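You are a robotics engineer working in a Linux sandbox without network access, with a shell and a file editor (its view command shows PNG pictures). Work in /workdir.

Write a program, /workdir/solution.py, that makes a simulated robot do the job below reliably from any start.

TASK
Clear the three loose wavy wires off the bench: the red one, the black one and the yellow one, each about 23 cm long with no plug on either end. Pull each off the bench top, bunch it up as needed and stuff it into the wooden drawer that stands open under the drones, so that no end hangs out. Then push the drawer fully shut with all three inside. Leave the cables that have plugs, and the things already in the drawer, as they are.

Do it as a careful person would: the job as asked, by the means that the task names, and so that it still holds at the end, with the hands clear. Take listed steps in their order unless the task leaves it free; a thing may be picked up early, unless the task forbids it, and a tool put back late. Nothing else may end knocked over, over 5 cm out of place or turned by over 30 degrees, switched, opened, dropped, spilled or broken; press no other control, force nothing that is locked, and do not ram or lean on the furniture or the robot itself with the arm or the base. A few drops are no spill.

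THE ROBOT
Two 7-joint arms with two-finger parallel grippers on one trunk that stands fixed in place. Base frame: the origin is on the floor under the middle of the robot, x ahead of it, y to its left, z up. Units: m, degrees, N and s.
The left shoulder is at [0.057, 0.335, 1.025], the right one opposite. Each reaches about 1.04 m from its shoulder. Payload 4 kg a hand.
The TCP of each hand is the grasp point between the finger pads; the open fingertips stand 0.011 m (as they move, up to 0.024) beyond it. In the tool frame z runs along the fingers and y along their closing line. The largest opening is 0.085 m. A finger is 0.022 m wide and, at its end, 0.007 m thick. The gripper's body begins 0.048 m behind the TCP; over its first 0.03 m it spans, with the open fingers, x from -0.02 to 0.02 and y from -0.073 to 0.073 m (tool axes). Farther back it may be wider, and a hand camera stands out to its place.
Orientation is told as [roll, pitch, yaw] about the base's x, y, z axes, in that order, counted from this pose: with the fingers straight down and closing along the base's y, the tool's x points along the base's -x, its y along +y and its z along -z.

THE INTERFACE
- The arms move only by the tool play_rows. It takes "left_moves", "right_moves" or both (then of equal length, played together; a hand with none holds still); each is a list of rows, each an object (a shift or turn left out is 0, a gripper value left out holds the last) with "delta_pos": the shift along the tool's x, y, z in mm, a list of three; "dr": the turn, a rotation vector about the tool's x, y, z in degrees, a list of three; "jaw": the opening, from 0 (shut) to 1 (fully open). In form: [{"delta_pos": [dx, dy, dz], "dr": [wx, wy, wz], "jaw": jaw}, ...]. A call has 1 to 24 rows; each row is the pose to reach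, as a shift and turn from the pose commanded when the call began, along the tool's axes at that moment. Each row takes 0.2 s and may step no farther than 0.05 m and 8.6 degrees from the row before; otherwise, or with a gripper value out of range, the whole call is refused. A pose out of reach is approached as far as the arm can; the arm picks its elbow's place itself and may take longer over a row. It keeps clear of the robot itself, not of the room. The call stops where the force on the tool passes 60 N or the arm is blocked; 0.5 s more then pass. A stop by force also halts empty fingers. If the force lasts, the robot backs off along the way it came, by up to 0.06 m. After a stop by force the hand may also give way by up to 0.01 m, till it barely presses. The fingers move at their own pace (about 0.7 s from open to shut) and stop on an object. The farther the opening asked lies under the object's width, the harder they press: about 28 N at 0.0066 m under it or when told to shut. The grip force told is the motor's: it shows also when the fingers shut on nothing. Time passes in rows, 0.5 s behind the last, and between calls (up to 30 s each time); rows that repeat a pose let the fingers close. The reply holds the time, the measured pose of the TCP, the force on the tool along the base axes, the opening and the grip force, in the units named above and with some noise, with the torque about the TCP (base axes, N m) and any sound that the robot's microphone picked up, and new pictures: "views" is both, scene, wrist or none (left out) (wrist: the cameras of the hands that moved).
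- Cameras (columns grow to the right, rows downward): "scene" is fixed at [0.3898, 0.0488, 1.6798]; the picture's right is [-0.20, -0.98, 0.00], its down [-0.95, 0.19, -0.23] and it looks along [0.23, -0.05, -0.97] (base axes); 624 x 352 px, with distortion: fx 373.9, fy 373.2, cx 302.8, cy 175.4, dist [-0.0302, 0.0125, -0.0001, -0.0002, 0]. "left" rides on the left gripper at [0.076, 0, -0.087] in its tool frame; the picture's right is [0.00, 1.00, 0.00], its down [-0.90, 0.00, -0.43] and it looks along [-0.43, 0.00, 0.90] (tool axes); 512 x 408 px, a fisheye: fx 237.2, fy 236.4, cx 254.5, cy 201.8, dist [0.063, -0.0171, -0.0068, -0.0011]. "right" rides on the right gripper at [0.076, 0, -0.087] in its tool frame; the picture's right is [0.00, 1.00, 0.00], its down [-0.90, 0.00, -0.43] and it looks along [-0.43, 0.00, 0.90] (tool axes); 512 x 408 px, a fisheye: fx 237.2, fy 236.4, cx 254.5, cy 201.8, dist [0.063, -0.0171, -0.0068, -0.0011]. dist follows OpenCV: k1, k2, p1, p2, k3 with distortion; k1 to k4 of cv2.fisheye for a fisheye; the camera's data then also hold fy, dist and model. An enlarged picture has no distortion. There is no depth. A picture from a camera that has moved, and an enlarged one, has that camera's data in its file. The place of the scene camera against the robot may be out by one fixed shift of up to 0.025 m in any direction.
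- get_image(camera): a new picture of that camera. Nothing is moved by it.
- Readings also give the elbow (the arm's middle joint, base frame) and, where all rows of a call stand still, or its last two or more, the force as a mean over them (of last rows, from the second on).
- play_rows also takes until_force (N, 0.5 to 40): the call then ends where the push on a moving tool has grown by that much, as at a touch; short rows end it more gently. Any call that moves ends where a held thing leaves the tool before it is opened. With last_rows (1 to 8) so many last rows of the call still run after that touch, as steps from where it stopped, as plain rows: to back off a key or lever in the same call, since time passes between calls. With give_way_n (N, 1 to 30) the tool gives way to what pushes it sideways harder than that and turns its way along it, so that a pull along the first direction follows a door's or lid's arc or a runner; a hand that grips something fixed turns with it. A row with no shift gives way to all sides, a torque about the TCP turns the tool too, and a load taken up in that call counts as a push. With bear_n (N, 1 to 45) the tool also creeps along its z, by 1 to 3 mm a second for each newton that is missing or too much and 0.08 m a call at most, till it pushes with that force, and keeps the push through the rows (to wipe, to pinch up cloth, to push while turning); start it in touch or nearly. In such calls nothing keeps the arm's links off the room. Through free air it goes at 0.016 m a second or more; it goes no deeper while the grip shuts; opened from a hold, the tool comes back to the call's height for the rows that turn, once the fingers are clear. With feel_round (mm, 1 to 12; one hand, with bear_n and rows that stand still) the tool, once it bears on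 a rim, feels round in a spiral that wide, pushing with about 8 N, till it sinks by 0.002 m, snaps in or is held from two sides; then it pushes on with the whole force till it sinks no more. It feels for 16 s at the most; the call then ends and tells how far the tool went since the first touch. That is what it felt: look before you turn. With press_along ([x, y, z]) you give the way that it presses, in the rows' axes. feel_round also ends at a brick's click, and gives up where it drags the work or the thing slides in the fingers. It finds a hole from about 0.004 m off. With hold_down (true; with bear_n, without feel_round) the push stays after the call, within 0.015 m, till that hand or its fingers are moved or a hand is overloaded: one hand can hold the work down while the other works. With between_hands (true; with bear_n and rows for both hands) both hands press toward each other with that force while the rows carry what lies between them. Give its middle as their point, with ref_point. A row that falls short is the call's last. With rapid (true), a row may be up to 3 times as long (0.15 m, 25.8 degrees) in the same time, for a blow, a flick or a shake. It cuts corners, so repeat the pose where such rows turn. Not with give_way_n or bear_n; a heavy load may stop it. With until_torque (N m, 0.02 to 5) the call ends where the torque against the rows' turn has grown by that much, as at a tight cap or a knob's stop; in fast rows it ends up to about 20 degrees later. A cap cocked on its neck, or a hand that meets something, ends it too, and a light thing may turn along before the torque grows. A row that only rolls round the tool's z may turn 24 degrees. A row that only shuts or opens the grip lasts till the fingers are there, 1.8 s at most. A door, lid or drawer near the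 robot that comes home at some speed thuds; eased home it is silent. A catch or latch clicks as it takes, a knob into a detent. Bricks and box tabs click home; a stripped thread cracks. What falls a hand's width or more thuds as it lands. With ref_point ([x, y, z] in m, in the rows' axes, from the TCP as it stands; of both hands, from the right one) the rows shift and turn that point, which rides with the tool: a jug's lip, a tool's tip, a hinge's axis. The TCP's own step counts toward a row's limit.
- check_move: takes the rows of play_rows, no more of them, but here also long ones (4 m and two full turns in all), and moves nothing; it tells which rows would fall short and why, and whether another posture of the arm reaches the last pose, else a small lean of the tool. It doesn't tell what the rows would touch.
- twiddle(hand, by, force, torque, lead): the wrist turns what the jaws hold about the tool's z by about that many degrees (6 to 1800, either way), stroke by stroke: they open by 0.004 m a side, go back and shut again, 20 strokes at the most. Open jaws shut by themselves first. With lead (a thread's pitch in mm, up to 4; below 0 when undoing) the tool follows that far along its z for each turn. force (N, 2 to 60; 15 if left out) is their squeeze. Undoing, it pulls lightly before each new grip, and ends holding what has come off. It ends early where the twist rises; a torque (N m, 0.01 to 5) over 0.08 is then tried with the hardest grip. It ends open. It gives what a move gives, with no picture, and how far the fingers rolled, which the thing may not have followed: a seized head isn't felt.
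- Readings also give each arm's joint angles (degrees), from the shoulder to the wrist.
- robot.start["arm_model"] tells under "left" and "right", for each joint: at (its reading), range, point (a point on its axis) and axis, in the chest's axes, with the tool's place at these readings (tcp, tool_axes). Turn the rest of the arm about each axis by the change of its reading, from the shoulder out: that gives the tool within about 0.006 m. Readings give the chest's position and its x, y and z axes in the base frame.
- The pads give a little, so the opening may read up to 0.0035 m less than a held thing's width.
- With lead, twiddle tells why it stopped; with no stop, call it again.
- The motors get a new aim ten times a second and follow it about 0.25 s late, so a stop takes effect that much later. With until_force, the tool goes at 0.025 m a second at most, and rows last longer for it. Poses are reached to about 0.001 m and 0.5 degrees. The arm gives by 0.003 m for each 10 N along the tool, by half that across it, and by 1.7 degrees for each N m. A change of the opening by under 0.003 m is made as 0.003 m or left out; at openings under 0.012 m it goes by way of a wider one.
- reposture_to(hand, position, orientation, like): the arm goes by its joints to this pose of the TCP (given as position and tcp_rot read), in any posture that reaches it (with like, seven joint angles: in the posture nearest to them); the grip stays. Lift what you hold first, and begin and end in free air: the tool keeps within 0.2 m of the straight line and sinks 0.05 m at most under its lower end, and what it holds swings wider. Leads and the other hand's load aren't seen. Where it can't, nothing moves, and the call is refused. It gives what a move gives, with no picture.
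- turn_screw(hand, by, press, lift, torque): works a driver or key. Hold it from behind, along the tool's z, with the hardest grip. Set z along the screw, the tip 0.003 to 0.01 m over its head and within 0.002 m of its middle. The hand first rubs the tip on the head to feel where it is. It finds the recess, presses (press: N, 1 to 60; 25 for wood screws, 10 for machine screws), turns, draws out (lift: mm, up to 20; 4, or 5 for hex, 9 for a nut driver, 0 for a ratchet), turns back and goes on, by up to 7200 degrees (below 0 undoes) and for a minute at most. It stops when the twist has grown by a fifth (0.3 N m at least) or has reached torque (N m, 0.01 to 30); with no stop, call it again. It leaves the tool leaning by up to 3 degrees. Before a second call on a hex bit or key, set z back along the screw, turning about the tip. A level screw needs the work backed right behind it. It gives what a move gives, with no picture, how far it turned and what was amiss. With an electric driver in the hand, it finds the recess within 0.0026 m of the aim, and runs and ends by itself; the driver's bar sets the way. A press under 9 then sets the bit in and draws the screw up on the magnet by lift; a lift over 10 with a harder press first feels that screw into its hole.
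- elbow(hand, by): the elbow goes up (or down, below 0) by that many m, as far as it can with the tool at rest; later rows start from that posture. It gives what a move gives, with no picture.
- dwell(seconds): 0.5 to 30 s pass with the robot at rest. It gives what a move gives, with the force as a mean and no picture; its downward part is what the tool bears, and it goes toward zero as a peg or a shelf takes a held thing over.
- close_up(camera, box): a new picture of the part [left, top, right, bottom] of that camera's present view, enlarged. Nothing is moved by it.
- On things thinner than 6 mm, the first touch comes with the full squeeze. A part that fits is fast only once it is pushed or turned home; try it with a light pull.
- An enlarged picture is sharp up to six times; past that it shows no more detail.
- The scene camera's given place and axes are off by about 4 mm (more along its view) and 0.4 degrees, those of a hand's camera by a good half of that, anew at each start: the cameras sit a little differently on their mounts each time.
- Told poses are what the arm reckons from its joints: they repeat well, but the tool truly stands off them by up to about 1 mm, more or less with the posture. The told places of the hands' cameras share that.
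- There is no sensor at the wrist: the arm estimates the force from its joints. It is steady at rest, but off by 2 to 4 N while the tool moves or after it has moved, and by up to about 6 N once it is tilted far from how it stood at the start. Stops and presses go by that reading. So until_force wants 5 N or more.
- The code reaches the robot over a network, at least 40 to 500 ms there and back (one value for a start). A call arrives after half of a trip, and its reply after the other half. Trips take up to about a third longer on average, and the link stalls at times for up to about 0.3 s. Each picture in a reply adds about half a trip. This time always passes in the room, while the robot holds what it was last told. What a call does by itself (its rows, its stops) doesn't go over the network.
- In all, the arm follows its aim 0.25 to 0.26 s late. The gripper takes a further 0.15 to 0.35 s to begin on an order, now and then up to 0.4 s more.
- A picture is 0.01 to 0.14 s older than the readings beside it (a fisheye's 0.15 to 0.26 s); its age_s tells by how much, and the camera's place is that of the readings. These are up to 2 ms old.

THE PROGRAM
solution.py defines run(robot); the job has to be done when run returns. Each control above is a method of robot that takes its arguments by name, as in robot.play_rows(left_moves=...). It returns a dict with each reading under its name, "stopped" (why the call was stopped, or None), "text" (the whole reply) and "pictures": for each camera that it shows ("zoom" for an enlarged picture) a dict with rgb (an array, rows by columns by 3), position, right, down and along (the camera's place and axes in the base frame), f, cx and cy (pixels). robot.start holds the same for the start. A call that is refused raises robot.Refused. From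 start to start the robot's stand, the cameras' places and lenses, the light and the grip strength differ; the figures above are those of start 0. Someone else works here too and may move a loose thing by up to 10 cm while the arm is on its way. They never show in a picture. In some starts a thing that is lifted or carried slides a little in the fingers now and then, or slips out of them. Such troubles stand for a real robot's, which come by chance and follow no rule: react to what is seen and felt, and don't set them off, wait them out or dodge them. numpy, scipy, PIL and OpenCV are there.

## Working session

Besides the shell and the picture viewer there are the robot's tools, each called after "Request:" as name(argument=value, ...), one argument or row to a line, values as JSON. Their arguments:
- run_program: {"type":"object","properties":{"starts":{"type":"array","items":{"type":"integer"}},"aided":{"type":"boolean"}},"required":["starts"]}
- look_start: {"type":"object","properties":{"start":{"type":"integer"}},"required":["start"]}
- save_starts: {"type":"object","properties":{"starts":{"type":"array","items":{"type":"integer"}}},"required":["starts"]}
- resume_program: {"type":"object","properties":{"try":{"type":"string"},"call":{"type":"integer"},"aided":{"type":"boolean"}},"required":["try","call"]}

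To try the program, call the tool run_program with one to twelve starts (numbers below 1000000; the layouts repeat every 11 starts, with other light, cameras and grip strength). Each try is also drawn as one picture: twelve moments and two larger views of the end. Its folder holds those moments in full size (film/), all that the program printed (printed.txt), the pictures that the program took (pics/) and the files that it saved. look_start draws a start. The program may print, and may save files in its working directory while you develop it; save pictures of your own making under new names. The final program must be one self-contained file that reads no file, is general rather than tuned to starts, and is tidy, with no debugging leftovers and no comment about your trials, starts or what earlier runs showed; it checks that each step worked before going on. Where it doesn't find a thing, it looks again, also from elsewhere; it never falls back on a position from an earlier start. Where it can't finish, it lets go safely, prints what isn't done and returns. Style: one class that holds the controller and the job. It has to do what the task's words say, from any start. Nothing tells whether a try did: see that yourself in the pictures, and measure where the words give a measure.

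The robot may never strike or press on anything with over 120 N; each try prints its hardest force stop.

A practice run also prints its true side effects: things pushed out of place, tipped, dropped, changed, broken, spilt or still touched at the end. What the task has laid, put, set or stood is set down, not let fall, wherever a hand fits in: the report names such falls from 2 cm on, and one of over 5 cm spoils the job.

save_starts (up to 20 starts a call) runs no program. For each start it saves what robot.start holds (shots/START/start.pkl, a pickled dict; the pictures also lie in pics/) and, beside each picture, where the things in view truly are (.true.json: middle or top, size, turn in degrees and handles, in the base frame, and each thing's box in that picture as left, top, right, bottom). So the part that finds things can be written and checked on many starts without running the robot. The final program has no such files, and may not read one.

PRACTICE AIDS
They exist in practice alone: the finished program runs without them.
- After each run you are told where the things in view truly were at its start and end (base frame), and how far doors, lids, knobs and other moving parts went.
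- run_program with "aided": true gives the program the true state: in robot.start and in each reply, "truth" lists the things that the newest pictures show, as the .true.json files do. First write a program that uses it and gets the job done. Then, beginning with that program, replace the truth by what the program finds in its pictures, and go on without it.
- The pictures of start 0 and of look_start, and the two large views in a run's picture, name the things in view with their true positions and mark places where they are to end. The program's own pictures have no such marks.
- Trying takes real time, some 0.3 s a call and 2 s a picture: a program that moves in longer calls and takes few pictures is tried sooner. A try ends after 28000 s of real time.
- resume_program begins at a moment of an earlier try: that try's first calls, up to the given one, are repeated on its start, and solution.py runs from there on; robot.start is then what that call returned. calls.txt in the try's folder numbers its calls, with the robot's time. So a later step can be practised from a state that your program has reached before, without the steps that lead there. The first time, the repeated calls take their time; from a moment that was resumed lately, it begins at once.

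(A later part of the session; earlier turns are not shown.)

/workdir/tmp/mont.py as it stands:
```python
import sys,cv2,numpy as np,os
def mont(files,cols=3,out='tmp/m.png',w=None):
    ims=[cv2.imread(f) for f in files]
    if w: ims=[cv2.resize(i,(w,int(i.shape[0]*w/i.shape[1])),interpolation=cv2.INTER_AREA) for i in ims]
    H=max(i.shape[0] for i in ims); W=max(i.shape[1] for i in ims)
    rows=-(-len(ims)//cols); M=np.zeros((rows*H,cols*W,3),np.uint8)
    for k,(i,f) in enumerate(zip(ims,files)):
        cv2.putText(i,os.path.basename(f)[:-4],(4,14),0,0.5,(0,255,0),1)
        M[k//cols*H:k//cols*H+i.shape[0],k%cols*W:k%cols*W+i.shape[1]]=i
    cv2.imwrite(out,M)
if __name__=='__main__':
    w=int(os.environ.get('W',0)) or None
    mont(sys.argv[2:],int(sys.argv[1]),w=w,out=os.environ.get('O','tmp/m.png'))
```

Request:
run_program(
  starts=[5001,77123,250007,480019,731555,999001],
)

```text
start 5001: the program ran to its end; ended at 224 s after 81 calls; force stops 0; side effects: none; picture: runs/014_start5001/film.png
truly, at the start (base frame, m): spare red lead middle [0.898, 0.303, 0.762]; lead drawer middle [0.629, -0.089, 0.657], slid to 0.3 (shut 0.0, open 0.32); spare black lead middle [0.948, 0.254, 0.762]; spare yellow lead middle [0.997, 0.204, 0.762]; blue drone motor one middle [0.612, -0.19, 0.908], turned to -0.0 degrees (shut 0.0, open 360.0); adapter cord middle [0.605, -0.385, 0.766]; skid drone motor three middle [0.655, -0.489, 0.901], turned to 0.0 degrees (shut 0.0, open 360.0); grey battery plug middle [0.677, -0.289, 0.764], turned 138.0 degrees; two-pin plug middle [0.547, -0.443, 0.767], turned -131.0 degrees; grey battery black lead middle [0.717, -0.256, 0.766]; grey battery red lead middle [0.721, -0.261, 0.766]; mains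 adapter middle [0.637, -0.471, 0.775], turned 91.0 degrees; blue drone motor four middle [0.751, -0.489, 0.927], turned to -0.0 degrees (shut 0.0, open 360.0); blue-armed drone middle [0.824, -0.298, 0.88], turned -135.0 degrees; black pigtail lead middle [0.785, -0.272, 0.762]; grey battery middle [0.795, -0.228, 0.77], turned 38.0 degrees
truly, at the end (base frame, m): lead drawer middle [0.841, -0.302, 0.657], slid to 0.0 (shut 0.0, open 0.32); blue drone motor one middle [0.612, -0.19, 0.908], turned to -0.0 degrees (shut 0.0, open 360.0); red battery plug middle [0.807, -0.177, 0.764], turned -101.0 degrees; blue drone motor two middle [0.9, -0.105, 0.882], turned to 0.0 degrees (shut 0.0, open 360.0); blue battery middle [0.894, -0.124, 0.773], turned 131.0 degrees; slim battery middle [0.916, -0.097, 0.777], turned 123.0 degrees; grey battery middle [0.795, -0.228, 0.77], turned 38.0 degrees; red battery red lead middle [0.868, -0.178, 0.766]; grey battery black lead middle [0.717, -0.256, 0.766]; red battery black lead middle [0.864, -0.184, 0.766]; grey battery red lead middle [0.721, -0.261, 0.766]; big battery middle [0.955, -0.098, 0.778], turned 117.0 degrees; grey battery plug middle [0.677, -0.289, 0.764], turned 138.0 degrees; skid drone motor three middle [0.655, -0.489, 0.901], turned to 0.0 degrees (shut 0.0, open 360.0); long usb cable middle [1.01, 0.024, 0.779]; black pigtail lead middle [0.785, -0.272, 0.762]
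truly, parts that move: lead drawer slides from 0 (shut) to 320 (open) mm: 300 at the start, -0 to 300 on the way, 0 at the end; blue drone motor one turns from 0 (shut) to 360 (open) degrees: -0 at the start, -0 to -0 on the way, -0 at the end; skid drone motor three turns from 0 (shut) to 360 (open) degrees: 0 at the start, 0 to 0 on the way, 0 at the end; blue drone motor four turns from 0 (shut) to 360 (open) degrees: -0 at the start, -0 to -0 on the way, -0 at the end; printer power key slides from 0 (shut) to 2 (open) mm: -0 at the start, -0 to -0 on the way, -0 at the end; printer preheat key slides from 0 (shut) to 2 (open) mm: -0 at the start, -0 to -0 on the way, -0 at the end; blue drone motor two turns from 0 (shut) to 360 (open) degrees: 0 at the start, 0 to 0 on the way, 0 at the end; black drone motor one turns from 0 (shut) to 360 (open) degrees: -0 at the start, -0 to -0 on the way, -0 at the end
All three wires are in the shut drawer.

start 77123: the program ran to its end; ended at 188 s after 75 calls; force stops 0; side effects: none; picture: runs/014_start77123/film.png
truly, at the start (base frame, m): spare red lead middle [0.934, 0.339, 0.762]; lead drawer middle [0.665, -0.054, 0.657], slid to 0.3 (shut 0.0, open 0.32); spare black lead middle [0.983, 0.289, 0.762]; spare yellow lead middle [1.033, 0.24, 0.762]; blue drone motor one middle [0.648, -0.154, 0.908], turned to -0.0 degrees (shut 0.0, open 360.0); two-pin plug middle [0.582, -0.408, 0.767], turned -131.0 degrees; adapter cord middle [0.641, -0.349, 0.766]; grey battery plug middle [0.712, -0.254, 0.764], turned 138.0 degrees; mains adapter middle [0.673, -0.435, 0.775], turned 91.0 degrees; blue landing foot middle [0.675, 0.048, 0.65], turned -135.0 degrees; red landing foot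 middle [0.626, -0.001, 0.65], turned -135.0 degrees; grey battery black lead middle [0.752, -0.221, 0.766]; green landing foot middle [0.725, 0.098, 0.65], turned -135.0 degrees; grey battery red lead middle [0.756, -0.226, 0.766]; red wire reel middle [0.576, -0.079, 0.647], turned -135.0 degrees; black wire reel middle [0.513, -0.143, 0.647], turned -135.0 degrees
truly, at the end (base frame, m): lead drawer middle [0.877, -0.266, 0.657], slid to 0.0 (shut 0.0, open 0.32); blue drone motor one middle [0.648, -0.154, 0.908], turned to -0.0 degrees (shut 0.0, open 360.0); red battery plug middle [0.843, -0.142, 0.764], turned -101.0 degrees; blue drone motor two middle [0.935, -0.07, 0.882], turned to 0.0 degrees (shut 0.0, open 360.0); blue battery middle [0.929, -0.089, 0.773], turned 131.0 degrees; slim battery middle [0.951, -0.062, 0.777], turned 123.0 degrees; red battery red lead middle [0.903, -0.142, 0.766]; grey battery middle [0.83, -0.192, 0.77], turned 38.0 degrees; red battery black lead middle [0.899, -0.148, 0.766]; grey battery black lead middle [0.752, -0.221, 0.766]; grey battery red lead middle [0.756, -0.226, 0.766]; big battery middle [0.991, -0.062, 0.778], turned 117.0 degrees; grey battery plug middle [0.712, -0.254, 0.764], turned 138.0 degrees; long usb cable middle [1.046, 0.059, 0.779]; green-label battery middle [1.025, -0.032, 0.775], turned 123.0 degrees; black pigtail lead middle [0.82, -0.236, 0.762]
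truly, parts that move: lead drawer slides from 0 (shut) to 320 (open) mm: 300 at the start, -0 to 300 on the way, 0 at the end; blue drone motor one turns from 0 (shut) to 360 (open) degrees: -0 at the start, -0 to -0 on the way, -0 at the end; printer power key slides from 0 (shut) to 2 (open) mm: -0 at the start, -0 to -0 on the way, -0 at the end; printer preheat key slides from 0 (shut) to 2 (open) mm: -0 at the start, -0 to -0 on the way, -0 at the end; printer start key slides from 0 (shut) to 2 (open) mm: -0 at the start, -0 to -0 on the way, -0 at the end; skid drone motor three turns from 0 (shut) to 360 (open) degrees: 0 at the start, 0 to 0 on the way, 0 at the end; blue drone motor two turns from 0 (shut) to 360 (open) degrees: 0 at the start, 0 to 0 on the way, 0 at the end; black drone motor one turns from 0 (shut) to 360 (open) degrees: -0 at the start, -0 to -0 on the way, -0 at the end
All three wires are in the shut drawer.

start 250007: the program ran to its end; ended at 202 s after 76 calls; force stops 0; side effects: none; picture: runs/014_start250007/film.png
truly, at the start (base frame, m): spare red lead middle [0.898, 0.303, 0.762]; lead drawer middle [0.629, -0.089, 0.657], slid to 0.3 (shut 0.0, open 0.32); spare black lead middle [0.948, 0.254, 0.762]; spare yellow lead middle [0.997, 0.204, 0.762]; blue drone motor one middle [0.612, -0.19, 0.908], turned to -0.0 degrees (shut 0.0, open 360.0); adapter cord middle [0.605, -0.385, 0.766]; skid drone motor three middle [0.655, -0.489, 0.901], turned to 0.0 degrees (shut 0.0, open 360.0); grey battery plug middle [0.677, -0.289, 0.764], turned 138.0 degrees; two-pin plug middle [0.547, -0.443, 0.767], turned -131.0 degrees; grey battery black lead middle [0.717, -0.256, 0.766]; grey battery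 red lead middle [0.721, -0.261, 0.766]; mains adapter middle [0.637, -0.471, 0.775], turned 91.0 degrees; blue drone motor four middle [0.751, -0.489, 0.927], turned to -0.0 degrees (shut 0.0, open 360.0); blue-armed drone middle [0.824, -0.298, 0.88], turned -135.0 degrees; black wire reel middle [0.477, -0.178, 0.647], turned -135.0 degrees; blue landing foot middle [0.64, 0.013, 0.65], turned -135.0 degrees
truly, at the end (base frame, m): lead drawer middle [0.841, -0.302, 0.657], slid to 0.0 (shut 0.0, open 0.32); blue drone motor one middle [0.612, -0.19, 0.908], turned to -0.0 degrees (shut 0.0, open 360.0); red battery plug middle [0.807, -0.177, 0.764], turned -101.0 degrees; blue drone motor two middle [0.9, -0.105, 0.882], turned to 0.0 degrees (shut 0.0, open 360.0); blue battery middle [0.894, -0.124, 0.773], turned 131.0 degrees; slim battery middle [0.916, -0.097, 0.777], turned 123.0 degrees; grey battery middle [0.795, -0.228, 0.77], turned 38.0 degrees; red battery red lead middle [0.868, -0.178, 0.766]; grey battery black lead middle [0.717, -0.256, 0.766]; red battery black lead middle [0.864, -0.184, 0.766]; grey battery red lead middle [0.721, -0.261, 0.766]; big battery middle [0.955, -0.098, 0.778], turned 117.0 degrees; skid drone motor three middle [0.655, -0.489, 0.901], turned to 0.0 degrees (shut 0.0, open 360.0); grey battery plug middle [0.677, -0.289, 0.764], turned 138.0 degrees; long usb cable middle [1.01, 0.024, 0.779]; black pigtail lead middle [0.785, -0.272, 0.762]
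truly, parts that move: lead drawer slides from 0 (shut) to 320 (open) mm: 300 at the start, -0 to 300 on the way, 0 at the end; blue drone motor one turns from 0 (shut) to 360 (open) degrees: -0 at the start, -0 to -0 on the way, -0 at the end; skid drone motor three turns from 0 (shut) to 360 (open) degrees: 0 at the start, 0 to 0 on the way, 0 at the end; blue drone motor four turns from 0 (shut) to 360 (open) degrees: -0 at the start, -0 to -0 on the way, -0 at the end; printer power key slides from 0 (shut) to 2 (open) mm: -0 at the start, -0 to -0 on the way, -0 at the end; printer preheat key slides from 0 (shut) to 2 (open) mm: -0 at the start, -0 to -0 on the way, -0 at the end; blue drone motor two turns from 0 (shut) to 360 (open) degrees: 0 at the start, 0 to 0 on the way, 0 at the end; black drone motor one turns from 0 (shut) to 360 (open) degrees: -0 at the start, -0 to -0 on the way, -0 at the end
All three wires are in the shut drawer.

start 480019: the program ran to its end; ended at 208 s after 76 calls; force stops 0; side effects: none; picture: runs/014_start480019/film.png
truly, at the start (base frame, m): spare red lead middle [0.899, 0.303, 0.762]; lead drawer middle [0.629, -0.09, 0.657], slid to 0.3 (shut 0.0, open 0.32); spare black lead middle [0.948, 0.254, 0.762]; spare yellow lead middle [0.998, 0.204, 0.762]; blue drone motor one middle [0.612, -0.19, 0.908], turned to -0.0 degrees (shut 0.0, open 360.0); grey battery plug middle [0.677, -0.29, 0.764], turned 138.0 degrees; adapter cord middle [0.605, -0.385, 0.766]; grey battery black lead middle [0.717, -0.256, 0.766]; grey battery red lead middle [0.721, -0.261, 0.766]; skid drone motor three middle [0.655, -0.489, 0.901], turned to 0.0 degrees (shut 0.0, open 360.0); two-pin plug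 middle [0.547, -0.443, 0.767], turned -131.0 degrees; blue-armed drone middle [0.824, -0.298, 0.88], turned -135.0 degrees; grey battery middle [0.795, -0.228, 0.77], turned 38.0 degrees; black pigtail lead middle [0.784, -0.272, 0.762]; blue drone motor four middle [0.751, -0.489, 0.927], turned to -0.0 degrees (shut 0.0, open 360.0); mains adapter middle [0.637, -0.471, 0.775], turned 91.0 degrees
truly, at the end (base frame, m): lead drawer middle [0.841, -0.302, 0.657], slid to 0.0 (shut 0.0, open 0.32); blue drone motor one middle [0.612, -0.19, 0.908], turned to -0.0 degrees (shut 0.0, open 360.0); red battery plug middle [0.807, -0.177, 0.764], turned -101.0 degrees; blue drone motor two middle [0.899, -0.105, 0.882], turned to 0.0 degrees (shut 0.0, open 360.0); blue battery middle [0.894, -0.124, 0.773], turned 131.0 degrees; slim battery middle [0.916, -0.097, 0.777], turned 123.0 degrees; grey battery middle [0.795, -0.228, 0.77], turned 38.0 degrees; red battery red lead middle [0.868, -0.178, 0.766]; red battery black lead middle [0.864, -0.184, 0.766]; grey battery black lead middle [0.717, -0.256, 0.766]; grey battery red lead middle [0.721, -0.261, 0.766]; big battery middle [0.955, -0.098, 0.778], turned 117.0 degrees; skid drone motor three middle [0.655, -0.489, 0.901], turned to 0.0 degrees (shut 0.0, open 360.0); grey battery plug middle [0.677, -0.29, 0.764], turned 138.0 degrees; long usb cable middle [1.01, 0.024, 0.779]; green-label battery middle [0.99, -0.068, 0.775], turned 123.0 degrees
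truly, parts that move: lead drawer slides from 0 (shut) to 320 (open) mm: 300 at the start, -0 to 300 on the way, 0 at the end; blue drone motor one turns from 0 (shut) to 360 (open) degrees: -0 at the start, -0 to -0 on the way, -0 at the end; skid drone motor three turns from 0 (shut) to 360 (open) degrees: 0 at the start, 0 to 0 on the way, 0 at the end; blue drone motor four turns from 0 (shut) to 360 (open) degrees: -0 at the start, -0 to -0 on the way, -0 at the end; printer power key slides from 0 (shut) to 2 (open) mm: -0 at the start, -0 to -0 on the way, -0 at the end; printer preheat key slides from 0 (shut) to 2 (open) mm: -0 at the start, -0 to -0 on the way, -0 at the end; blue drone motor two turns from 0 (shut) to 360 (open) degrees: 0 at the start, 0 to 0 on the way, 0 at the end; black drone motor one turns from 0 (shut) to 360 (open) degrees: -0 at the start, -0 to -0 on the way, -0 at the end
All three wires are in the shut drawer.

start 731555: the program ran to its end; ended at 193 s after 75 calls; force stops 0; side effects: none; picture: runs/014_start731555/film.png
truly, at the start (base frame, m): spare red lead middle [0.898, 0.374, 0.762]; lead drawer middle [0.629, -0.019, 0.657], slid to 0.3 (shut 0.0, open 0.32); spare black lead middle [0.948, 0.324, 0.762]; spare yellow lead middle [0.997, 0.275, 0.762]; blue drone motor one middle [0.612, -0.119, 0.908], turned to -0.0 degrees (shut 0.0, open 360.0); skid drone motor three middle [0.655, -0.418, 0.901], turned to 0.0 degrees (shut 0.0, open 360.0); adapter cord middle [0.605, -0.314, 0.766]; grey battery plug middle [0.677, -0.219, 0.764], turned 138.0 degrees; two-pin plug middle [0.547, -0.372, 0.767], turned -131.0 degrees; grey battery black lead middle [0.717, -0.185, 0.766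]; grey battery red lead middle [0.721, -0.191, 0.766]; blue drone motor four middle [0.751, -0.418, 0.927], turned to -0.0 degrees (shut 0.0, open 360.0); mains adapter middle [0.637, -0.4, 0.775], turned 91.0 degrees; blue-armed drone middle [0.824, -0.228, 0.88], turned -135.0 degrees; black pigtail lead middle [0.785, -0.201, 0.762]; grey battery middle [0.795, -0.157, 0.77], turned 38.0 degrees
truly, at the end (base frame, m): lead drawer middle [0.841, -0.231, 0.657], slid to 0.0 (shut 0.0, open 0.32); blue drone motor one middle [0.612, -0.119, 0.908], turned to -0.0 degrees (shut 0.0, open 360.0); blue drone motor two middle [0.9, -0.034, 0.882], turned to 0.0 degrees (shut 0.0, open 360.0); red battery plug middle [0.807, -0.107, 0.764], turned -101.0 degrees; blue battery middle [0.894, -0.053, 0.773], turned 131.0 degrees; slim battery middle [0.916, -0.026, 0.777], turned 123.0 degrees; grey battery middle [0.795, -0.157, 0.77], turned 38.0 degrees; red battery red lead middle [0.868, -0.107, 0.766]; grey battery black lead middle [0.717, -0.185, 0.766]; red battery black lead middle [0.864, -0.113, 0.766]; skid drone motor three middle [0.655, -0.418, 0.901], turned to 0.0 degrees (shut 0.0, open 360.0); grey battery red lead middle [0.721, -0.191, 0.766]; big battery middle [0.955, -0.027, 0.778], turned 117.0 degrees; printer power key middle [0.339, -0.535, 0.784], slid to -0.0 (shut 0.0, open 0.002); two-pin plug middle [0.547, -0.372, 0.767], turned -131.0 degrees; grey battery plug middle [0.677, -0.219, 0.764], turned 138.0 degrees
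truly, parts that move: lead drawer slides from 0 (shut) to 320 (open) mm: 300 at the start, -0 to 300 on the way, 0 at the end; blue drone motor one turns from 0 (shut) to 360 (open) degrees: -0 at the start, -0 to -0 on the way, -0 at the end; skid drone motor three turns from 0 (shut) to 360 (open) degrees: 0 at the start, 0 to 0 on the way, 0 at the end; blue drone motor four turns from 0 (shut) to 360 (open) degrees: -0 at the start, -0 to -0 on the way, -0 at the end; printer power key slides from 0 (shut) to 2 (open) mm: -0 at the start, -0 to -0 on the way, -0 at the end; printer preheat key slides from 0 (shut) to 2 (open) mm: -0 at the start, -0 to -0 on the way, -0 at the end; printer start key slides from 0 (shut) to 2 (open) mm: -0 at the start, -0 to -0 on the way, -0 at the end; blue drone motor two turns from 0 (shut) to 360 (open) degrees: 0 at the start, 0 to 0 on the way, 0 at the end
All three wires are in the shut drawer.

start 999001: the program ran to its end; ended at 193 s after 75 calls; force stops 0; side effects: none; picture: runs/014_start999001/film.png
truly, at the start (base frame, m): spare red lead middle [0.898, 0.374, 0.762]; lead drawer middle [0.629, -0.019, 0.657], slid to 0.3 (shut 0.0, open 0.32); spare black lead middle [0.948, 0.324, 0.762]; spare yellow lead middle [0.997, 0.275, 0.762]; blue drone motor one middle [0.612, -0.119, 0.908], turned to -0.0 degrees (shut 0.0, open 360.0); skid drone motor three middle [0.655, -0.418, 0.901], turned to 0.0 degrees (shut 0.0, open 360.0); adapter cord middle [0.605, -0.314, 0.766]; two-pin plug middle [0.547, -0.372, 0.767], turned -131.0 degrees; grey battery plug middle [0.677, -0.219, 0.764], turned 138.0 degrees; mains adapter middle [0.637, -0.4, 0.775], turned 91.0 degrees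; blue drone motor four middle [0.751, -0.418, 0.927], turned to -0.0 degrees (shut 0.0, open 360.0); grey battery black lead middle [0.717, -0.185, 0.766]; grey battery red lead middle [0.721, -0.191, 0.766]; blue-armed drone middle [0.824, -0.228, 0.88], turned -135.0 degrees; black pigtail lead middle [0.785, -0.201, 0.762]; grey battery middle [0.795, -0.157, 0.77], turned 38.0 degrees
truly, at the end (base frame, m): lead drawer middle [0.841, -0.231, 0.657], slid to 0.0 (shut 0.0, open 0.32); blue drone motor one middle [0.612, -0.119, 0.908], turned to -0.0 degrees (shut 0.0, open 360.0); red battery plug middle [0.807, -0.107, 0.764], turned -101.0 degrees; blue drone motor two middle [0.9, -0.034, 0.882], turned to 0.0 degrees (shut 0.0, open 360.0); blue battery middle [0.894, -0.053, 0.773], turned 131.0 degrees; slim battery middle [0.916, -0.026, 0.777], turned 123.0 degrees; grey battery middle [0.795, -0.157, 0.77], turned 38.0 degrees; red battery red lead middle [0.868, -0.107, 0.766]; red battery black lead middle [0.864, -0.113, 0.766]; grey battery black lead middle [0.717, -0.185, 0.766]; grey battery red lead middle [0.721, -0.191, 0.766]; skid drone motor three middle [0.655, -0.418, 0.901], turned to 0.0 degrees (shut 0.0, open 360.0); big battery middle [0.955, -0.027, 0.778], turned 117.0 degrees; printer power key middle [0.339, -0.535, 0.784], slid to -0.0 (shut 0.0, open 0.002); two-pin plug middle [0.547, -0.372, 0.767], turned -131.0 degrees; grey battery plug middle [0.677, -0.219, 0.764], turned 138.0 degrees
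truly, parts that move: lead drawer slides from 0 (shut) to 320 (open) mm: 300 at the start, -0 to 300 on the way, 0 at the end; blue drone motor one turns from 0 (shut) to 360 (open) degrees: -0 at the start, -0 to -0 on the way, -0 at the end; skid drone motor three turns from 0 (shut) to 360 (open) degrees: 0 at the start, 0 to 0 on the way, 0 at the end; blue drone motor four turns from 0 (shut) to 360 (open) degrees: -0 at the start, -0 to -0 on the way, -0 at the end; printer power key slides from 0 (shut) to 2 (open) mm: -0 at the start, -0 to -0 on the way, -0 at the end; printer preheat key slides from 0 (shut) to 2 (open) mm: -0 at the start, -0 to -0 on the way, -0 at the end; blue drone motor two turns from 0 (shut) to 360 (open) degrees: 0 at the start, 0 to 0 on the way, 0 at the end; black drone motor one turns from 0 (shut) to 360 (open) degrees: -0 at the start, -0 to -0 on the way, -0 at the end
All three wires are in the shut drawer.
```

```bash
cd /workdir && python3 tmp/st.py 014 | cut -c1-250; OMP_NUM_THREADS=1 python3 tmp/surv.py 014; python3 - <<'E'
import glob,re,sys
sys.path.insert(0,'tmp')
from mont import mont
fs=[]
for d in sorted(glob.glob('runs/014*')):
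    p=sorted(glob.glob(d+'/pics/*_left.png')); fs.append(p[-3])
mont(fs,3,w=420)
E
```

```text
014_start250007 bench=0.765 front_top=0.736 rim=0.718 floor=0.642 L 
   h-6/t30 s-13 -> 0.108,-0.039 h-37/t30 off 1 dz-5 pick=T dz-6 lay=T L IN L 
   h-18/t40 s-13 -> 0.094,-0.017 h-27/t40 off 1 dz-5 pick=T dz-6 lay=T L IN L 
   h-25/t55 s-13 -> 0.101,-0.034 h-32/t50 off 2 dz-4 pick=T dz-4 lay=T L IN IN IN IN thud All three wires are in the shut drawer.
014_start480019 bench=0.753 front_top=0.729 rim=0.715 floor=0.631 L 
   h-10/t30 s-13 -> 0.078,-0.019 h-35/t30 off 1 dz+8 pick=T dz+4 lay=T L IN L 
   h-15/t45 s-13 -> 0.061,-0.014 h-30/t50 off 1 dz+7 pick=T dz+8 lay=T L IN L 
   h-27/t55 s-14 -> 0.071,-0.014 h-35/t50 off 1 dz+7 pick=T dz+8 lay=T L IN IN IN IN thud All three wires are in the shut drawer.
014_start5001 bench=0.757 front_top=0.729 rim=0.717 floor=0.633 L 
   h-10/t30 s-13 -> 0.074,-0.007 h-31/t40 off 1 dz+3 pick=T dz+3 lay=T L IN L 
   h-15/t45 s-13 -> 0.071,-0.014 h-31/t50 off 2 dz+2 pick=T dz+3 lay=T L IN L 
   h-28/t55 s-14 -> 0.081,-0.014 h-31/t50 off 2 dz+2 pick=T dz+5 lay=T L IN L L IN IN IN thud All three wires are in the shut drawer.
014_start731555 bench=0.756 front_top=0.735 rim=0.717 floor=0.635 L 
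   h-8/t30 s-12 -> 0.054,-0.036 h-34/t40 off 2 dz+3 pick=T dz+1 lay=T L IN L 
   h-12/t40 s-13 -> 0.054,-0.007 h-24/t40 off 1 dz+4 pick=T dz+0 lay=T L IN L 
   h-18/t55 s-13 -> 0.051,-0.034 h-34/t50 off 2 dz+3 pick=T dz+2 lay=T L IN IN IN IN All three wires are in the shut drawer.
014_start77123 bench=0.754 front_top=0.724 rim=0.712 floor=0.63 L 
   h-13/t35 s-13 -> 0.081,-0.014 h-33/t50 off 1 dz+6 pick=T dz+6 lay=T L IN L 
   h-17/t50 s-13 -> 0.071,-0.014 h-33/t50 off 2 dz+6 pick=T dz+8 lay=T L IN L 
   h-34/t64 s-14 -> 0.091,-0.014 h-33/t50 off 0 dz+6 pick=T dz+8 lay=T L IN IN IN IN All three wires are in the shut drawer.
014_start999001 bench=0.755 front_top=0.728 rim=0.715 floor=0.631 L 
   h-6/t30 s-13 -> 0.044,0.003 h-29/t40 off 0 dz+5 pick=T dz+4 lay=T L IN L 
   h-12/t40 s-13 -> 0.041,-0.014 h-34/t50 off 0 dz+5 pick=T dz+5 lay=T L IN L 
   h-18/t55 s-13 -> 0.04,-0.005 h-29/t50 off 1 dz+4 pick=T dz+7 lay=T L IN IN IN IN All three wires are in the shut drawer.
014_start250007 w0.495 b0.765 rim-0.046 drim+0.005 margin0.044 top0.97 area650 small410 clear0.054
014_start480019 w0.492 b0.753 rim-0.038 drim-0.008 margin0.038 top0.96 area662 small441 clear0.050
014_start5001 w0.491 b0.757 rim-0.041 drim-0.000 margin0.037 top0.97 area636 small473 clear0.043
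014_start731555 w0.494 b0.756 rim-0.039 drim-0.007 margin0.043 top0.97 area676 small448 clear0.052
014_start77123 w0.492 b0.754 rim-0.042 drim-0.003 margin0.040 top0.96 area691 small468 clear0.055
014_start999001 w0.491 b0.755 rim-0.040 drim+0.001 margin0.042 top0.97 area675 small448 clear0.051
```

View /workdir/tmp/m.png

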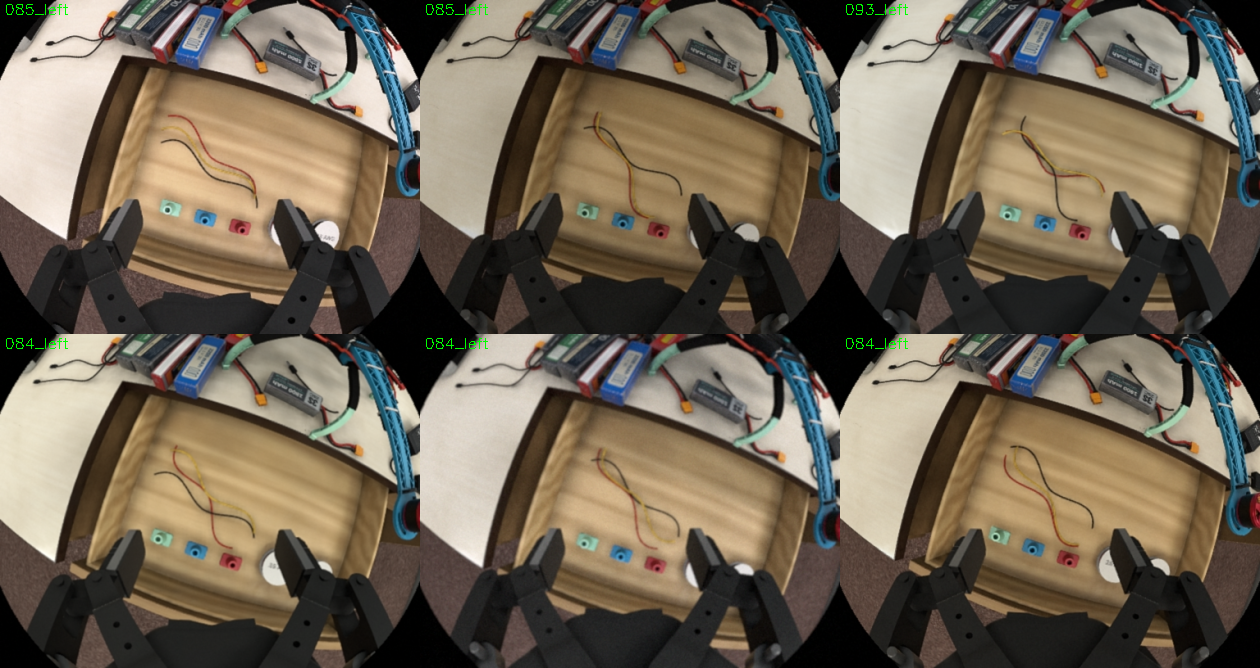

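```bash
cd /workdir && cp main.py solution.py && python3 -c "import solution" && grep -n -i -E 'open\(|pickle|truth|trial|start [0-9]|debug|TODO' solution.py; awk 'length>120' solution.py | wc -l; wc -l solution.py; md5sum solution.py main.py
```

```text
0
885 solution.py
d9602c95df1633952390c71a32b1e403  solution.py
d9602c95df1633952390c71a32b1e403  main.py
```

Request:
run_program(
  starts=[1100,1101,1102,1103,1104,1105,1106,1107,1108,1109,1110,654321],
)

```text
start 1100: the program ran to its end; ended at 187 s after 76 calls; force stops 0; side effects: none; picture: runs/015_start1100/film.png
truly, at the start (base frame, m): spare red lead middle [0.898, 0.374, 0.762]; lead drawer middle [0.629, -0.019, 0.657], slid to 0.3 (shut 0.0, open 0.32); spare black lead middle [0.948, 0.324, 0.762]; spare yellow lead middle [0.997, 0.275, 0.762]; blue drone motor one middle [0.612, -0.119, 0.908], turned to -0.0 degrees (shut 0.0, open 360.0); skid drone motor three middle [0.655, -0.418, 0.901], turned to 0.0 degrees (shut 0.0, open 360.0); adapter cord middle [0.605, -0.314, 0.766]; two-pin plug middle [0.547, -0.372, 0.767], turned -131.0 degrees; grey battery plug middle [0.677, -0.219, 0.764], turned 138.0 degrees; mains adapter middle [0.637, -0.4, 0.775], turned 91.0 degrees; blue drone motor four middle [0.751, -0.418, 0.927], turned to -0.0 degrees (shut 0.0, open 360.0); grey battery black lead middle [0.717, -0.185, 0.766]; grey battery red lead middle [0.721, -0.191, 0.766]; blue-armed drone middle [0.824, -0.228, 0.88], turned -135.0 degrees; black pigtail lead middle [0.785, -0.201, 0.762]; grey battery middle [0.795, -0.157, 0.77], turned 38.0 degrees
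truly, at the end (base frame, m): lead drawer middle [0.841, -0.231, 0.657], slid to 0.0 (shut 0.0, open 0.32); blue drone motor one middle [0.612, -0.119, 0.908], turned to -0.0 degrees (shut 0.0, open 360.0); red battery plug middle [0.807, -0.107, 0.764], turned -101.0 degrees; blue drone motor two middle [0.9, -0.034, 0.882], turned to 0.0 degrees (shut 0.0, open 360.0); blue battery middle [0.894, -0.053, 0.773], turned 131.0 degrees; slim battery middle [0.916, -0.026, 0.777], turned 123.0 degrees; grey battery middle [0.795, -0.157, 0.77], turned 38.0 degrees; red battery red lead middle [0.868, -0.107, 0.766]; red battery black lead middle [0.864, -0.113, 0.766]; grey battery black lead middle [0.717, -0.185, 0.766]; skid drone motor three middle [0.655, -0.418, 0.901], turned to 0.0 degrees (shut 0.0, open 360.0); grey battery red lead middle [0.721, -0.191, 0.766]; big battery middle [0.955, -0.027, 0.778], turned 117.0 degrees; printer power key middle [0.339, -0.535, 0.784], slid to -0.0 (shut 0.0, open 0.002); two-pin plug middle [0.547, -0.372, 0.767], turned -131.0 degrees; grey battery plug middle [0.677, -0.219, 0.764], turned 138.0 degrees
truly, parts that move: lead drawer slides from 0 (shut) to 320 (open) mm: 300 at the start, -0 to 300 on the way, 0 at the end; blue drone motor one turns from 0 (shut) to 360 (open) degrees: -0 at the start, -0 to -0 on the way, -0 at the end; skid drone motor three turns from 0 (shut) to 360 (open) degrees: 0 at the start, 0 to 0 on the way, 0 at the end; blue drone motor four turns from 0 (shut) to 360 (open) degrees: -0 at the start, -0 to -0 on the way, -0 at the end; printer power key slides from 0 (shut) to 2 (open) mm: -0 at the start, -0 to -0 on the way, -0 at the end; printer preheat key slides from 0 (shut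) to 2 (open) mm: -0 at the start, -0 to -0 on the way, -0 at the end; blue drone motor two turns from 0 (shut) to 360 (open) degrees: 0 at the start, 0 to 0 on the way, 0 at the end; black drone motor one turns from 0 (shut) to 360 (open) degrees: -0 at the start, -0 to -0 on the way, -0 at the end
All three wires are in the shut drawer.

start 1101: the program ran to its end; ended at 200 s after 76 calls; force stops 0; side effects: none; picture: runs/015_start1101/film.png
truly, at the start (base frame, m): spare red lead middle [0.899, 0.303, 0.762]; lead drawer middle [0.629, -0.09, 0.657], slid to 0.3 (shut 0.0, open 0.32); spare black lead middle [0.948, 0.254, 0.762]; spare yellow lead middle [0.998, 0.204, 0.762]; blue drone motor one middle [0.612, -0.19, 0.908], turned to -0.0 degrees (shut 0.0, open 360.0); skid drone motor three middle [0.655, -0.489, 0.901], turned to 0.0 degrees (shut 0.0, open 360.0); adapter cord middle [0.605, -0.385, 0.766]; two-pin plug middle [0.547, -0.443, 0.767], turned -131.0 degrees; blue drone motor four middle [0.751, -0.489, 0.927], turned to -0.0 degrees (shut 0.0, open 360.0); mains adapter middle [0.637, -0.471, 0.775], turned 91.0 degrees; grey battery plug middle [0.677, -0.29, 0.764], turned 138.0 degrees; grey battery black lead middle [0.717, -0.256, 0.766]; grey battery red lead middle [0.721, -0.261, 0.766]; blue-armed drone middle [0.824, -0.298, 0.88], turned -135.0 degrees; black pigtail lead middle [0.784, -0.272, 0.762]; grey battery middle [0.795, -0.228, 0.77], turned 38.0 degrees
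truly, at the end (base frame, m): lead drawer middle [0.841, -0.302, 0.657], slid to 0.0 (shut 0.0, open 0.32); blue drone motor one middle [0.612, -0.19, 0.908], turned to -0.0 degrees (shut 0.0, open 360.0); red battery plug middle [0.807, -0.177, 0.764], turned -101.0 degrees; blue drone motor two middle [0.899, -0.105, 0.882], turned to 0.0 degrees (shut 0.0, open 360.0); blue battery middle [0.894, -0.124, 0.773], turned 131.0 degrees; slim battery middle [0.916, -0.097, 0.777], turned 123.0 degrees; grey battery middle [0.795, -0.228, 0.77], turned 38.0 degrees; red battery red lead middle [0.868, -0.178, 0.766]; grey battery black lead middle [0.717, -0.256, 0.766]; red battery black lead middle [0.864, -0.184, 0.766]; grey battery red lead middle [0.721, -0.261, 0.766]; big battery middle [0.955, -0.098, 0.778], turned 117.0 degrees; grey battery plug middle [0.677, -0.29, 0.764], turned 138.0 degrees; skid drone motor three middle [0.655, -0.489, 0.901], turned to 0.0 degrees (shut 0.0, open 360.0); long usb cable middle [1.01, 0.024, 0.779]; black pigtail lead middle [0.784, -0.272, 0.762]
truly, parts that move: lead drawer slides from 0 (shut) to 320 (open) mm: 300 at the start, -0 to 300 on the way, 0 at the end; blue drone motor one turns from 0 (shut) to 360 (open) degrees: -0 at the start, -0 to -0 on the way, -0 at the end; skid drone motor three turns from 0 (shut) to 360 (open) degrees: 0 at the start, 0 to 0 on the way, 0 at the end; blue drone motor four turns from 0 (shut) to 360 (open) degrees: -0 at the start, -0 to -0 on the way, -0 at the end; printer power key slides from 0 (shut) to 2 (open) mm: -0 at the start, -0 to -0 on the way, -0 at the end; printer preheat key slides from 0 (shut) to 2 (open) mm: -0 at the start, -0 to -0 on the way, -0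 at the end; blue drone motor two turns from 0 (shut) to 360 (open) degrees: 0 at the start, 0 to 0 on the way, 0 at the end; black drone motor one turns from 0 (shut) to 360 (open) degrees: -0 at the start, -0 to -0 on the way, -0 at the end
All three wires are in the shut drawer.

start 1102: the program ran to its end; ended at 219 s after 76 calls; force stops 0; side effects: none; picture: runs/015_start1102/film.png
truly, at the start (base frame, m): spare red lead middle [0.934, 0.339, 0.762]; lead drawer middle [0.665, -0.054, 0.657], slid to 0.3 (shut 0.0, open 0.32); spare black lead middle [0.983, 0.289, 0.762]; spare yellow lead middle [1.033, 0.24, 0.762]; blue drone motor one middle [0.648, -0.154, 0.908], turned to -0.0 degrees (shut 0.0, open 360.0); adapter cord middle [0.641, -0.349, 0.766]; grey battery plug middle [0.712, -0.254, 0.764], turned 138.0 degrees; two-pin plug middle [0.582, -0.408, 0.767], turned -131.0 degrees; grey battery black lead middle [0.752, -0.221, 0.766]; skid drone motor three middle [0.691, -0.453, 0.901], turned to 0.0 degrees (shut 0.0, open 360.0); grey battery red lead middle [0.756, -0.226, 0.766]; black wire reel middle [0.513, -0.143, 0.647], turned -135.0 degrees; red wire reel middle [0.576, -0.079, 0.647], turned -135.0 degrees; mains adapter middle [0.673, -0.435, 0.775], turned 91.0 degrees; blue-armed drone middle [0.86, -0.263, 0.88], turned -135.0 degrees; black pigtail lead middle [0.82, -0.236, 0.762]
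truly, at the end (base frame, m): lead drawer middle [0.877, -0.266, 0.657], slid to 0.0 (shut 0.0, open 0.32); spare yellow lead middle [0.975, -0.222, 0.639]; blue drone motor one middle [0.648, -0.154, 0.908], turned to -0.0 degrees (shut 0.0, open 360.0); red battery plug middle [0.843, -0.142, 0.764], turned -101.0 degrees; blue drone motor two middle [0.935, -0.07, 0.882], turned to 0.0 degrees (shut 0.0, open 360.0); blue battery middle [0.929, -0.089, 0.773], turned 131.0 degrees; slim battery middle [0.951, -0.062, 0.777], turned 123.0 degrees; grey battery middle [0.83, -0.192, 0.77], turned 38.0 degrees; grey battery black lead middle [0.752, -0.221, 0.766]; red battery red lead middle [0.903, -0.142, 0.766]; red battery black lead middle [0.899, -0.148, 0.766]; grey battery red lead middle [0.756, -0.226, 0.766]; big battery middle [0.991, -0.062, 0.778], turned 117.0 degrees; grey battery plug middle [0.712, -0.254, 0.764], turned 138.0 degrees; black pigtail lead middle [0.82, -0.236, 0.762]; long usb cable middle [1.046, 0.059, 0.779]
truly, parts that move: lead drawer slides from 0 (shut) to 320 (open) mm: 300 at the start, -0 to 300 on the way, 0 at the end; blue drone motor one turns from 0 (shut) to 360 (open) degrees: -0 at the start, -0 to -0 on the way, -0 at the end; skid drone motor three turns from 0 (shut) to 360 (open) degrees: 0 at the start, 0 to 0 on the way, 0 at the end; printer power key slides from 0 (shut) to 2 (open) mm: -0 at the start, -0 to -0 on the way, -0 at the end; printer preheat key slides from 0 (shut) to 2 (open) mm: -0 at the start, -0 to -0 on the way, -0 at the end; printer start key slides from 0 (shut) to 2 (open) mm: -0 at the start, -0 to -0 on the way, -0 at the end; blue drone motor two turns from 0 (shut) to 360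 (open) degrees: 0 at the start, 0 to 0 on the way, 0 at the end; black drone motor one turns from 0 (shut) to 360 (open) degrees: -0 at the start, -0 to -0 on the way, -0 at the end
All three wires are in the shut drawer.

start 1103: the program ran to its end; ended at 214 s after 76 calls; force stops 0; side effects: none; picture: runs/015_start1103/film.png
truly, at the start (base frame, m): spare red lead middle [0.898, 0.374, 0.762]; lead drawer middle [0.629, -0.019, 0.657], slid to 0.3 (shut 0.0, open 0.32); spare black lead middle [0.948, 0.324, 0.762]; spare yellow lead middle [0.997, 0.275, 0.762]; blue drone motor one middle [0.612, -0.119, 0.908], turned to -0.0 degrees (shut 0.0, open 360.0); skid drone motor three middle [0.655, -0.418, 0.901], turned to 0.0 degrees (shut 0.0, open 360.0); adapter cord middle [0.605, -0.314, 0.766]; two-pin plug middle [0.547, -0.372, 0.767], turned -131.0 degrees; grey battery plug middle [0.677, -0.219, 0.764], turned 138.0 degrees; grey battery black lead middle [0.717, -0.185, 0.766]; grey battery red lead middle [0.721, -0.191, 0.766]; blue drone motor four middle [0.751, -0.418, 0.927], turned to -0.0 degrees (shut 0.0, open 360.0); mains adapter middle [0.637, -0.4, 0.775], turned 91.0 degrees; blue-armed drone middle [0.824, -0.228, 0.88], turned -135.0 degrees; blue landing foot middle [0.64, 0.084, 0.65], turned -135.0 degrees; red landing foot middle [0.59, 0.034, 0.65], turned -135.0 degrees
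truly, at the end (base frame, m): lead drawer middle [0.841, -0.231, 0.657], slid to 0.0 (shut 0.0, open 0.32); blue drone motor one middle [0.612, -0.119, 0.908], turned to -0.0 degrees (shut 0.0, open 360.0); red battery plug middle [0.807, -0.107, 0.764], turned -101.0 degrees; blue drone motor two middle [0.9, -0.034, 0.882], turned to 0.0 degrees (shut 0.0, open 360.0); blue battery middle [0.894, -0.053, 0.773], turned 131.0 degrees; slim battery middle [0.916, -0.026, 0.777], turned 123.0 degrees; grey battery middle [0.795, -0.157, 0.77], turned 38.0 degrees; red battery red lead middle [0.868, -0.107, 0.766]; grey battery black lead middle [0.717, -0.185, 0.766]; red battery black lead middle [0.864, -0.113, 0.766]; grey battery red lead middle [0.721, -0.191, 0.766]; skid drone motor three middle [0.655, -0.418, 0.901], turned to 0.0 degrees (shut 0.0, open 360.0); big battery middle [0.955, -0.027, 0.778], turned 117.0 degrees; printer power key middle [0.339, -0.535, 0.784], slid to -0.0 (shut 0.0, open 0.002); two-pin plug middle [0.547, -0.372, 0.767], turned -131.0 degrees; grey battery plug middle [0.677, -0.219, 0.764], turned 138.0 degrees
truly, parts that move: lead drawer slides from 0 (shut) to 320 (open) mm: 300 at the start, -0 to 300 on the way, 0 at the end; blue drone motor one turns from 0 (shut) to 360 (open) degrees: -0 at the start, -0 to -0 on the way, -0 at the end; skid drone motor three turns from 0 (shut) to 360 (open) degrees: 0 at the start, 0 to 0 on the way, 0 at the end; blue drone motor four turns from 0 (shut) to 360 (open) degrees: -0 at the start, -0 to -0 on the way, -0 at the end; printer power key slides from 0 (shut) to 2 (open) mm: -0 at the start, -0 to -0 on the way, -0 at the end; printer preheat key slides from 0 (shut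) to 2 (open) mm: -0 at the start, -0 to -0 on the way, -0 at the end; printer start key slides from 0 (shut) to 2 (open) mm: -0 at the start, -0 to -0 on the way, -0 at the end; blue drone motor two turns from 0 (shut) to 360 (open) degrees: 0 at the start, 0 to 0 on the way, 0 at the end
All three wires are in the shut drawer.

start 1104: the program ran to its end; ended at 190 s after 75 calls; force stops 0; side effects: none; picture: runs/015_start1104/film.png
truly, at the start (base frame, m): spare red lead middle [0.898, 0.303, 0.762]; lead drawer middle [0.629, -0.089, 0.657], slid to 0.3 (shut 0.0, open 0.32); spare black lead middle [0.948, 0.254, 0.762]; spare yellow lead middle [0.997, 0.204, 0.762]; blue drone motor one middle [0.612, -0.19, 0.908], turned to -0.0 degrees (shut 0.0, open 360.0); skid drone motor three middle [0.655, -0.489, 0.901], turned to 0.0 degrees (shut 0.0, open 360.0); adapter cord middle [0.605, -0.385, 0.766]; grey battery plug middle [0.677, -0.289, 0.764], turned 138.0 degrees; two-pin plug middle [0.547, -0.443, 0.767], turned -131.0 degrees; grey battery black lead middle [0.717, -0.256, 0.766]; grey battery red lead middle [0.721, -0.261, 0.766]; blue drone motor four middle [0.751, -0.489, 0.927], turned to -0.0 degrees (shut 0.0, open 360.0); mains adapter middle [0.637, -0.471, 0.775], turned 91.0 degrees; blue-armed drone middle [0.824, -0.298, 0.88], turned -135.0 degrees; blue landing foot middle [0.64, 0.013, 0.65], turned -135.0 degrees; green landing foot middle [0.689, 0.062, 0.65], turned -135.0 degrees
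truly, at the end (base frame, m): lead drawer middle [0.841, -0.302, 0.657], slid to 0.0 (shut 0.0, open 0.32); blue drone motor one middle [0.612, -0.19, 0.908], turned to -0.0 degrees (shut 0.0, open 360.0); red battery plug middle [0.807, -0.177, 0.764], turned -101.0 degrees; blue drone motor two middle [0.9, -0.105, 0.882], turned to 0.0 degrees (shut 0.0, open 360.0); blue battery middle [0.894, -0.124, 0.773], turned 131.0 degrees; slim battery middle [0.916, -0.097, 0.777], turned 123.0 degrees; grey battery middle [0.795, -0.228, 0.77], turned 38.0 degrees; red battery red lead middle [0.868, -0.178, 0.766]; grey battery black lead middle [0.717, -0.256, 0.766]; red battery black lead middle [0.864, -0.184, 0.766]; grey battery red lead middle [0.721, -0.261, 0.766]; big battery middle [0.955, -0.098, 0.778], turned 117.0 degrees; grey battery plug middle [0.677, -0.289, 0.764], turned 138.0 degrees; skid drone motor three middle [0.655, -0.489, 0.901], turned to 0.0 degrees (shut 0.0, open 360.0); black pigtail lead middle [0.785, -0.272, 0.762]; long usb cable middle [1.01, 0.024, 0.779]
truly, parts that move: lead drawer slides from 0 (shut) to 320 (open) mm: 300 at the start, -0 to 300 on the way, 0 at the end; blue drone motor one turns from 0 (shut) to 360 (open) degrees: -0 at the start, -0 to -0 on the way, -0 at the end; skid drone motor three turns from 0 (shut) to 360 (open) degrees: 0 at the start, 0 to 0 on the way, 0 at the end; blue drone motor four turns from 0 (shut) to 360 (open) degrees: -0 at the start, -0 to -0 on the way, -0 at the end; printer power key slides from 0 (shut) to 2 (open) mm: -0 at the start, -0 to -0 on the way, -0 at the end; printer preheat key slides from 0 (shut) to 2 (open) mm: -0 at the start, -0 to -0 on the way, -0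 at the end; blue drone motor two turns from 0 (shut) to 360 (open) degrees: 0 at the start, 0 to 0 on the way, 0 at the end; black drone motor one turns from 0 (shut) to 360 (open) degrees: -0 at the start, -0 to -0 on the way, -0 at the end
All three wires are in the shut drawer.

start 1105: the program ran to its end; ended at 198 s after 76 calls; force stops 0; side effects: none; picture: runs/015_start1105/film.png
truly, at the start (base frame, m): spare red lead middle [0.934, 0.339, 0.762]; lead drawer middle [0.665, -0.054, 0.657], slid to 0.3 (shut 0.0, open 0.32); spare black lead middle [0.983, 0.289, 0.762]; spare yellow lead middle [1.033, 0.24, 0.762]; blue drone motor one middle [0.648, -0.154, 0.908], turned to -0.0 degrees (shut 0.0, open 360.0); skid drone motor three middle [0.691, -0.453, 0.901], turned to 0.0 degrees (shut 0.0, open 360.0); two-pin plug middle [0.582, -0.408, 0.767], turned -131.0 degrees; adapter cord middle [0.641, -0.349, 0.766]; blue landing foot middle [0.675, 0.048, 0.65], turned -135.0 degrees; red landing foot middle [0.626, -0.001, 0.65], turned -135.0 degrees; grey battery plug middle [0.712, -0.254, 0.764], turned 138.0 degrees; green landing foot middle [0.725, 0.098, 0.65], turned -135.0 degrees; mains adapter middle [0.673, -0.435, 0.775], turned 91.0 degrees; blue drone motor four middle [0.787, -0.453, 0.927], turned to -0.0 degrees (shut 0.0, open 360.0); red wire reel middle [0.576, -0.079, 0.647], turned -135.0 degrees; grey battery black lead middle [0.752, -0.221, 0.766]
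truly, at the end (base frame, m): lead drawer middle [0.877, -0.266, 0.657], slid to 0.0 (shut 0.0, open 0.32); blue drone motor one middle [0.648, -0.154, 0.908], turned to -0.0 degrees (shut 0.0, open 360.0); blue drone motor two middle [0.935, -0.07, 0.882], turned to 0.0 degrees (shut 0.0, open 360.0); red battery plug middle [0.843, -0.142, 0.764], turned -101.0 degrees; blue battery middle [0.929, -0.089, 0.773], turned 131.0 degrees; slim battery middle [0.951, -0.062, 0.777], turned 123.0 degrees; red battery red lead middle [0.903, -0.142, 0.766]; grey battery middle [0.83, -0.192, 0.77], turned 38.0 degrees; red battery black lead middle [0.899, -0.148, 0.766]; grey battery black lead middle [0.752, -0.221, 0.766]; grey battery red lead middle [0.756, -0.226, 0.766]; big battery middle [0.991, -0.062, 0.778], turned 117.0 degrees; long usb cable middle [1.046, 0.059, 0.779]; grey battery plug middle [0.712, -0.254, 0.764], turned 138.0 degrees; green-label battery middle [1.025, -0.032, 0.775], turned 123.0 degrees; black pigtail lead middle [0.82, -0.236, 0.762]
truly, parts that move: lead drawer slides from 0 (shut) to 320 (open) mm: 300 at the start, -0 to 300 on the way, 0 at the end; blue drone motor one turns from 0 (shut) to 360 (open) degrees: -0 at the start, -0 to -0 on the way, -0 at the end; skid drone motor three turns from 0 (shut) to 360 (open) degrees: 0 at the start, 0 to 0 on the way, 0 at the end; blue drone motor four turns from 0 (shut) to 360 (open) degrees: -0 at the start, -0 to -0 on the way, -0 at the end; printer power key slides from 0 (shut) to 2 (open) mm: -0 at the start, -0 to -0 on the way, -0 at the end; printer preheat key slides from 0 (shut) to 2 (open) mm: -0 at the start, -0 to -0 on the way, -0 at the end; printer start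 key slides from 0 (shut) to 2 (open) mm: -0 at the start, -0 to -0 on the way, -0 at the end; blue drone motor two turns from 0 (shut) to 360 (open) degrees: 0 at the start, 0 to 0 on the way, 0 at the end
All three wires are in the shut drawer.

start 1106: the program ran to its end; ended at 193 s after 76 calls; force stops 0; side effects: none; picture: runs/015_start1106/film.png
truly, at the start (base frame, m): spare red lead middle [0.898, 0.374, 0.762]; lead drawer middle [0.629, -0.019, 0.657], slid to 0.3 (shut 0.0, open 0.32); spare black lead middle [0.948, 0.324, 0.762]; spare yellow lead middle [0.997, 0.275, 0.762]; blue drone motor one middle [0.612, -0.119, 0.908], turned to -0.0 degrees (shut 0.0, open 360.0); skid drone motor three middle [0.655, -0.418, 0.901], turned to 0.0 degrees (shut 0.0, open 360.0); adapter cord middle [0.605, -0.314, 0.766]; grey battery plug middle [0.677, -0.219, 0.764], turned 138.0 degrees; two-pin plug middle [0.547, -0.372, 0.767], turned -131.0 degrees; grey battery black lead middle [0.717, -0.185, 0.766]; grey battery red lead middle [0.721, -0.191, 0.766]; blue-armed drone middle [0.824, -0.228, 0.88], turned -135.0 degrees; blue drone motor four middle [0.751, -0.418, 0.927], turned to -0.0 degrees (shut 0.0, open 360.0); mains adapter middle [0.637, -0.4, 0.775], turned 91.0 degrees; black pigtail lead middle [0.785, -0.201, 0.762]; grey battery middle [0.795, -0.157, 0.77], turned 38.0 degrees
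truly, at the end (base frame, m): lead drawer middle [0.841, -0.231, 0.657], slid to 0.0 (shut 0.0, open 0.32); blue drone motor one middle [0.612, -0.119, 0.908], turned to -0.0 degrees (shut 0.0, open 360.0); red battery plug middle [0.807, -0.107, 0.764], turned -101.0 degrees; blue drone motor two middle [0.9, -0.034, 0.882], turned to 0.0 degrees (shut 0.0, open 360.0); blue battery middle [0.894, -0.053, 0.773], turned 131.0 degrees; slim battery middle [0.916, -0.026, 0.777], turned 123.0 degrees; grey battery middle [0.795, -0.157, 0.77], turned 38.0 degrees; red battery red lead middle [0.868, -0.107, 0.766]; grey battery black lead middle [0.717, -0.185, 0.766]; red battery black lead middle [0.864, -0.113, 0.766]; grey battery red lead middle [0.721, -0.191, 0.766]; skid drone motor three middle [0.655, -0.418, 0.901], turned to 0.0 degrees (shut 0.0, open 360.0); big battery middle [0.955, -0.027, 0.778], turned 117.0 degrees; printer power key middle [0.339, -0.535, 0.784], slid to -0.0 (shut 0.0, open 0.002); two-pin plug middle [0.547, -0.372, 0.767], turned -131.0 degrees; grey battery plug middle [0.677, -0.219, 0.764], turned 138.0 degrees
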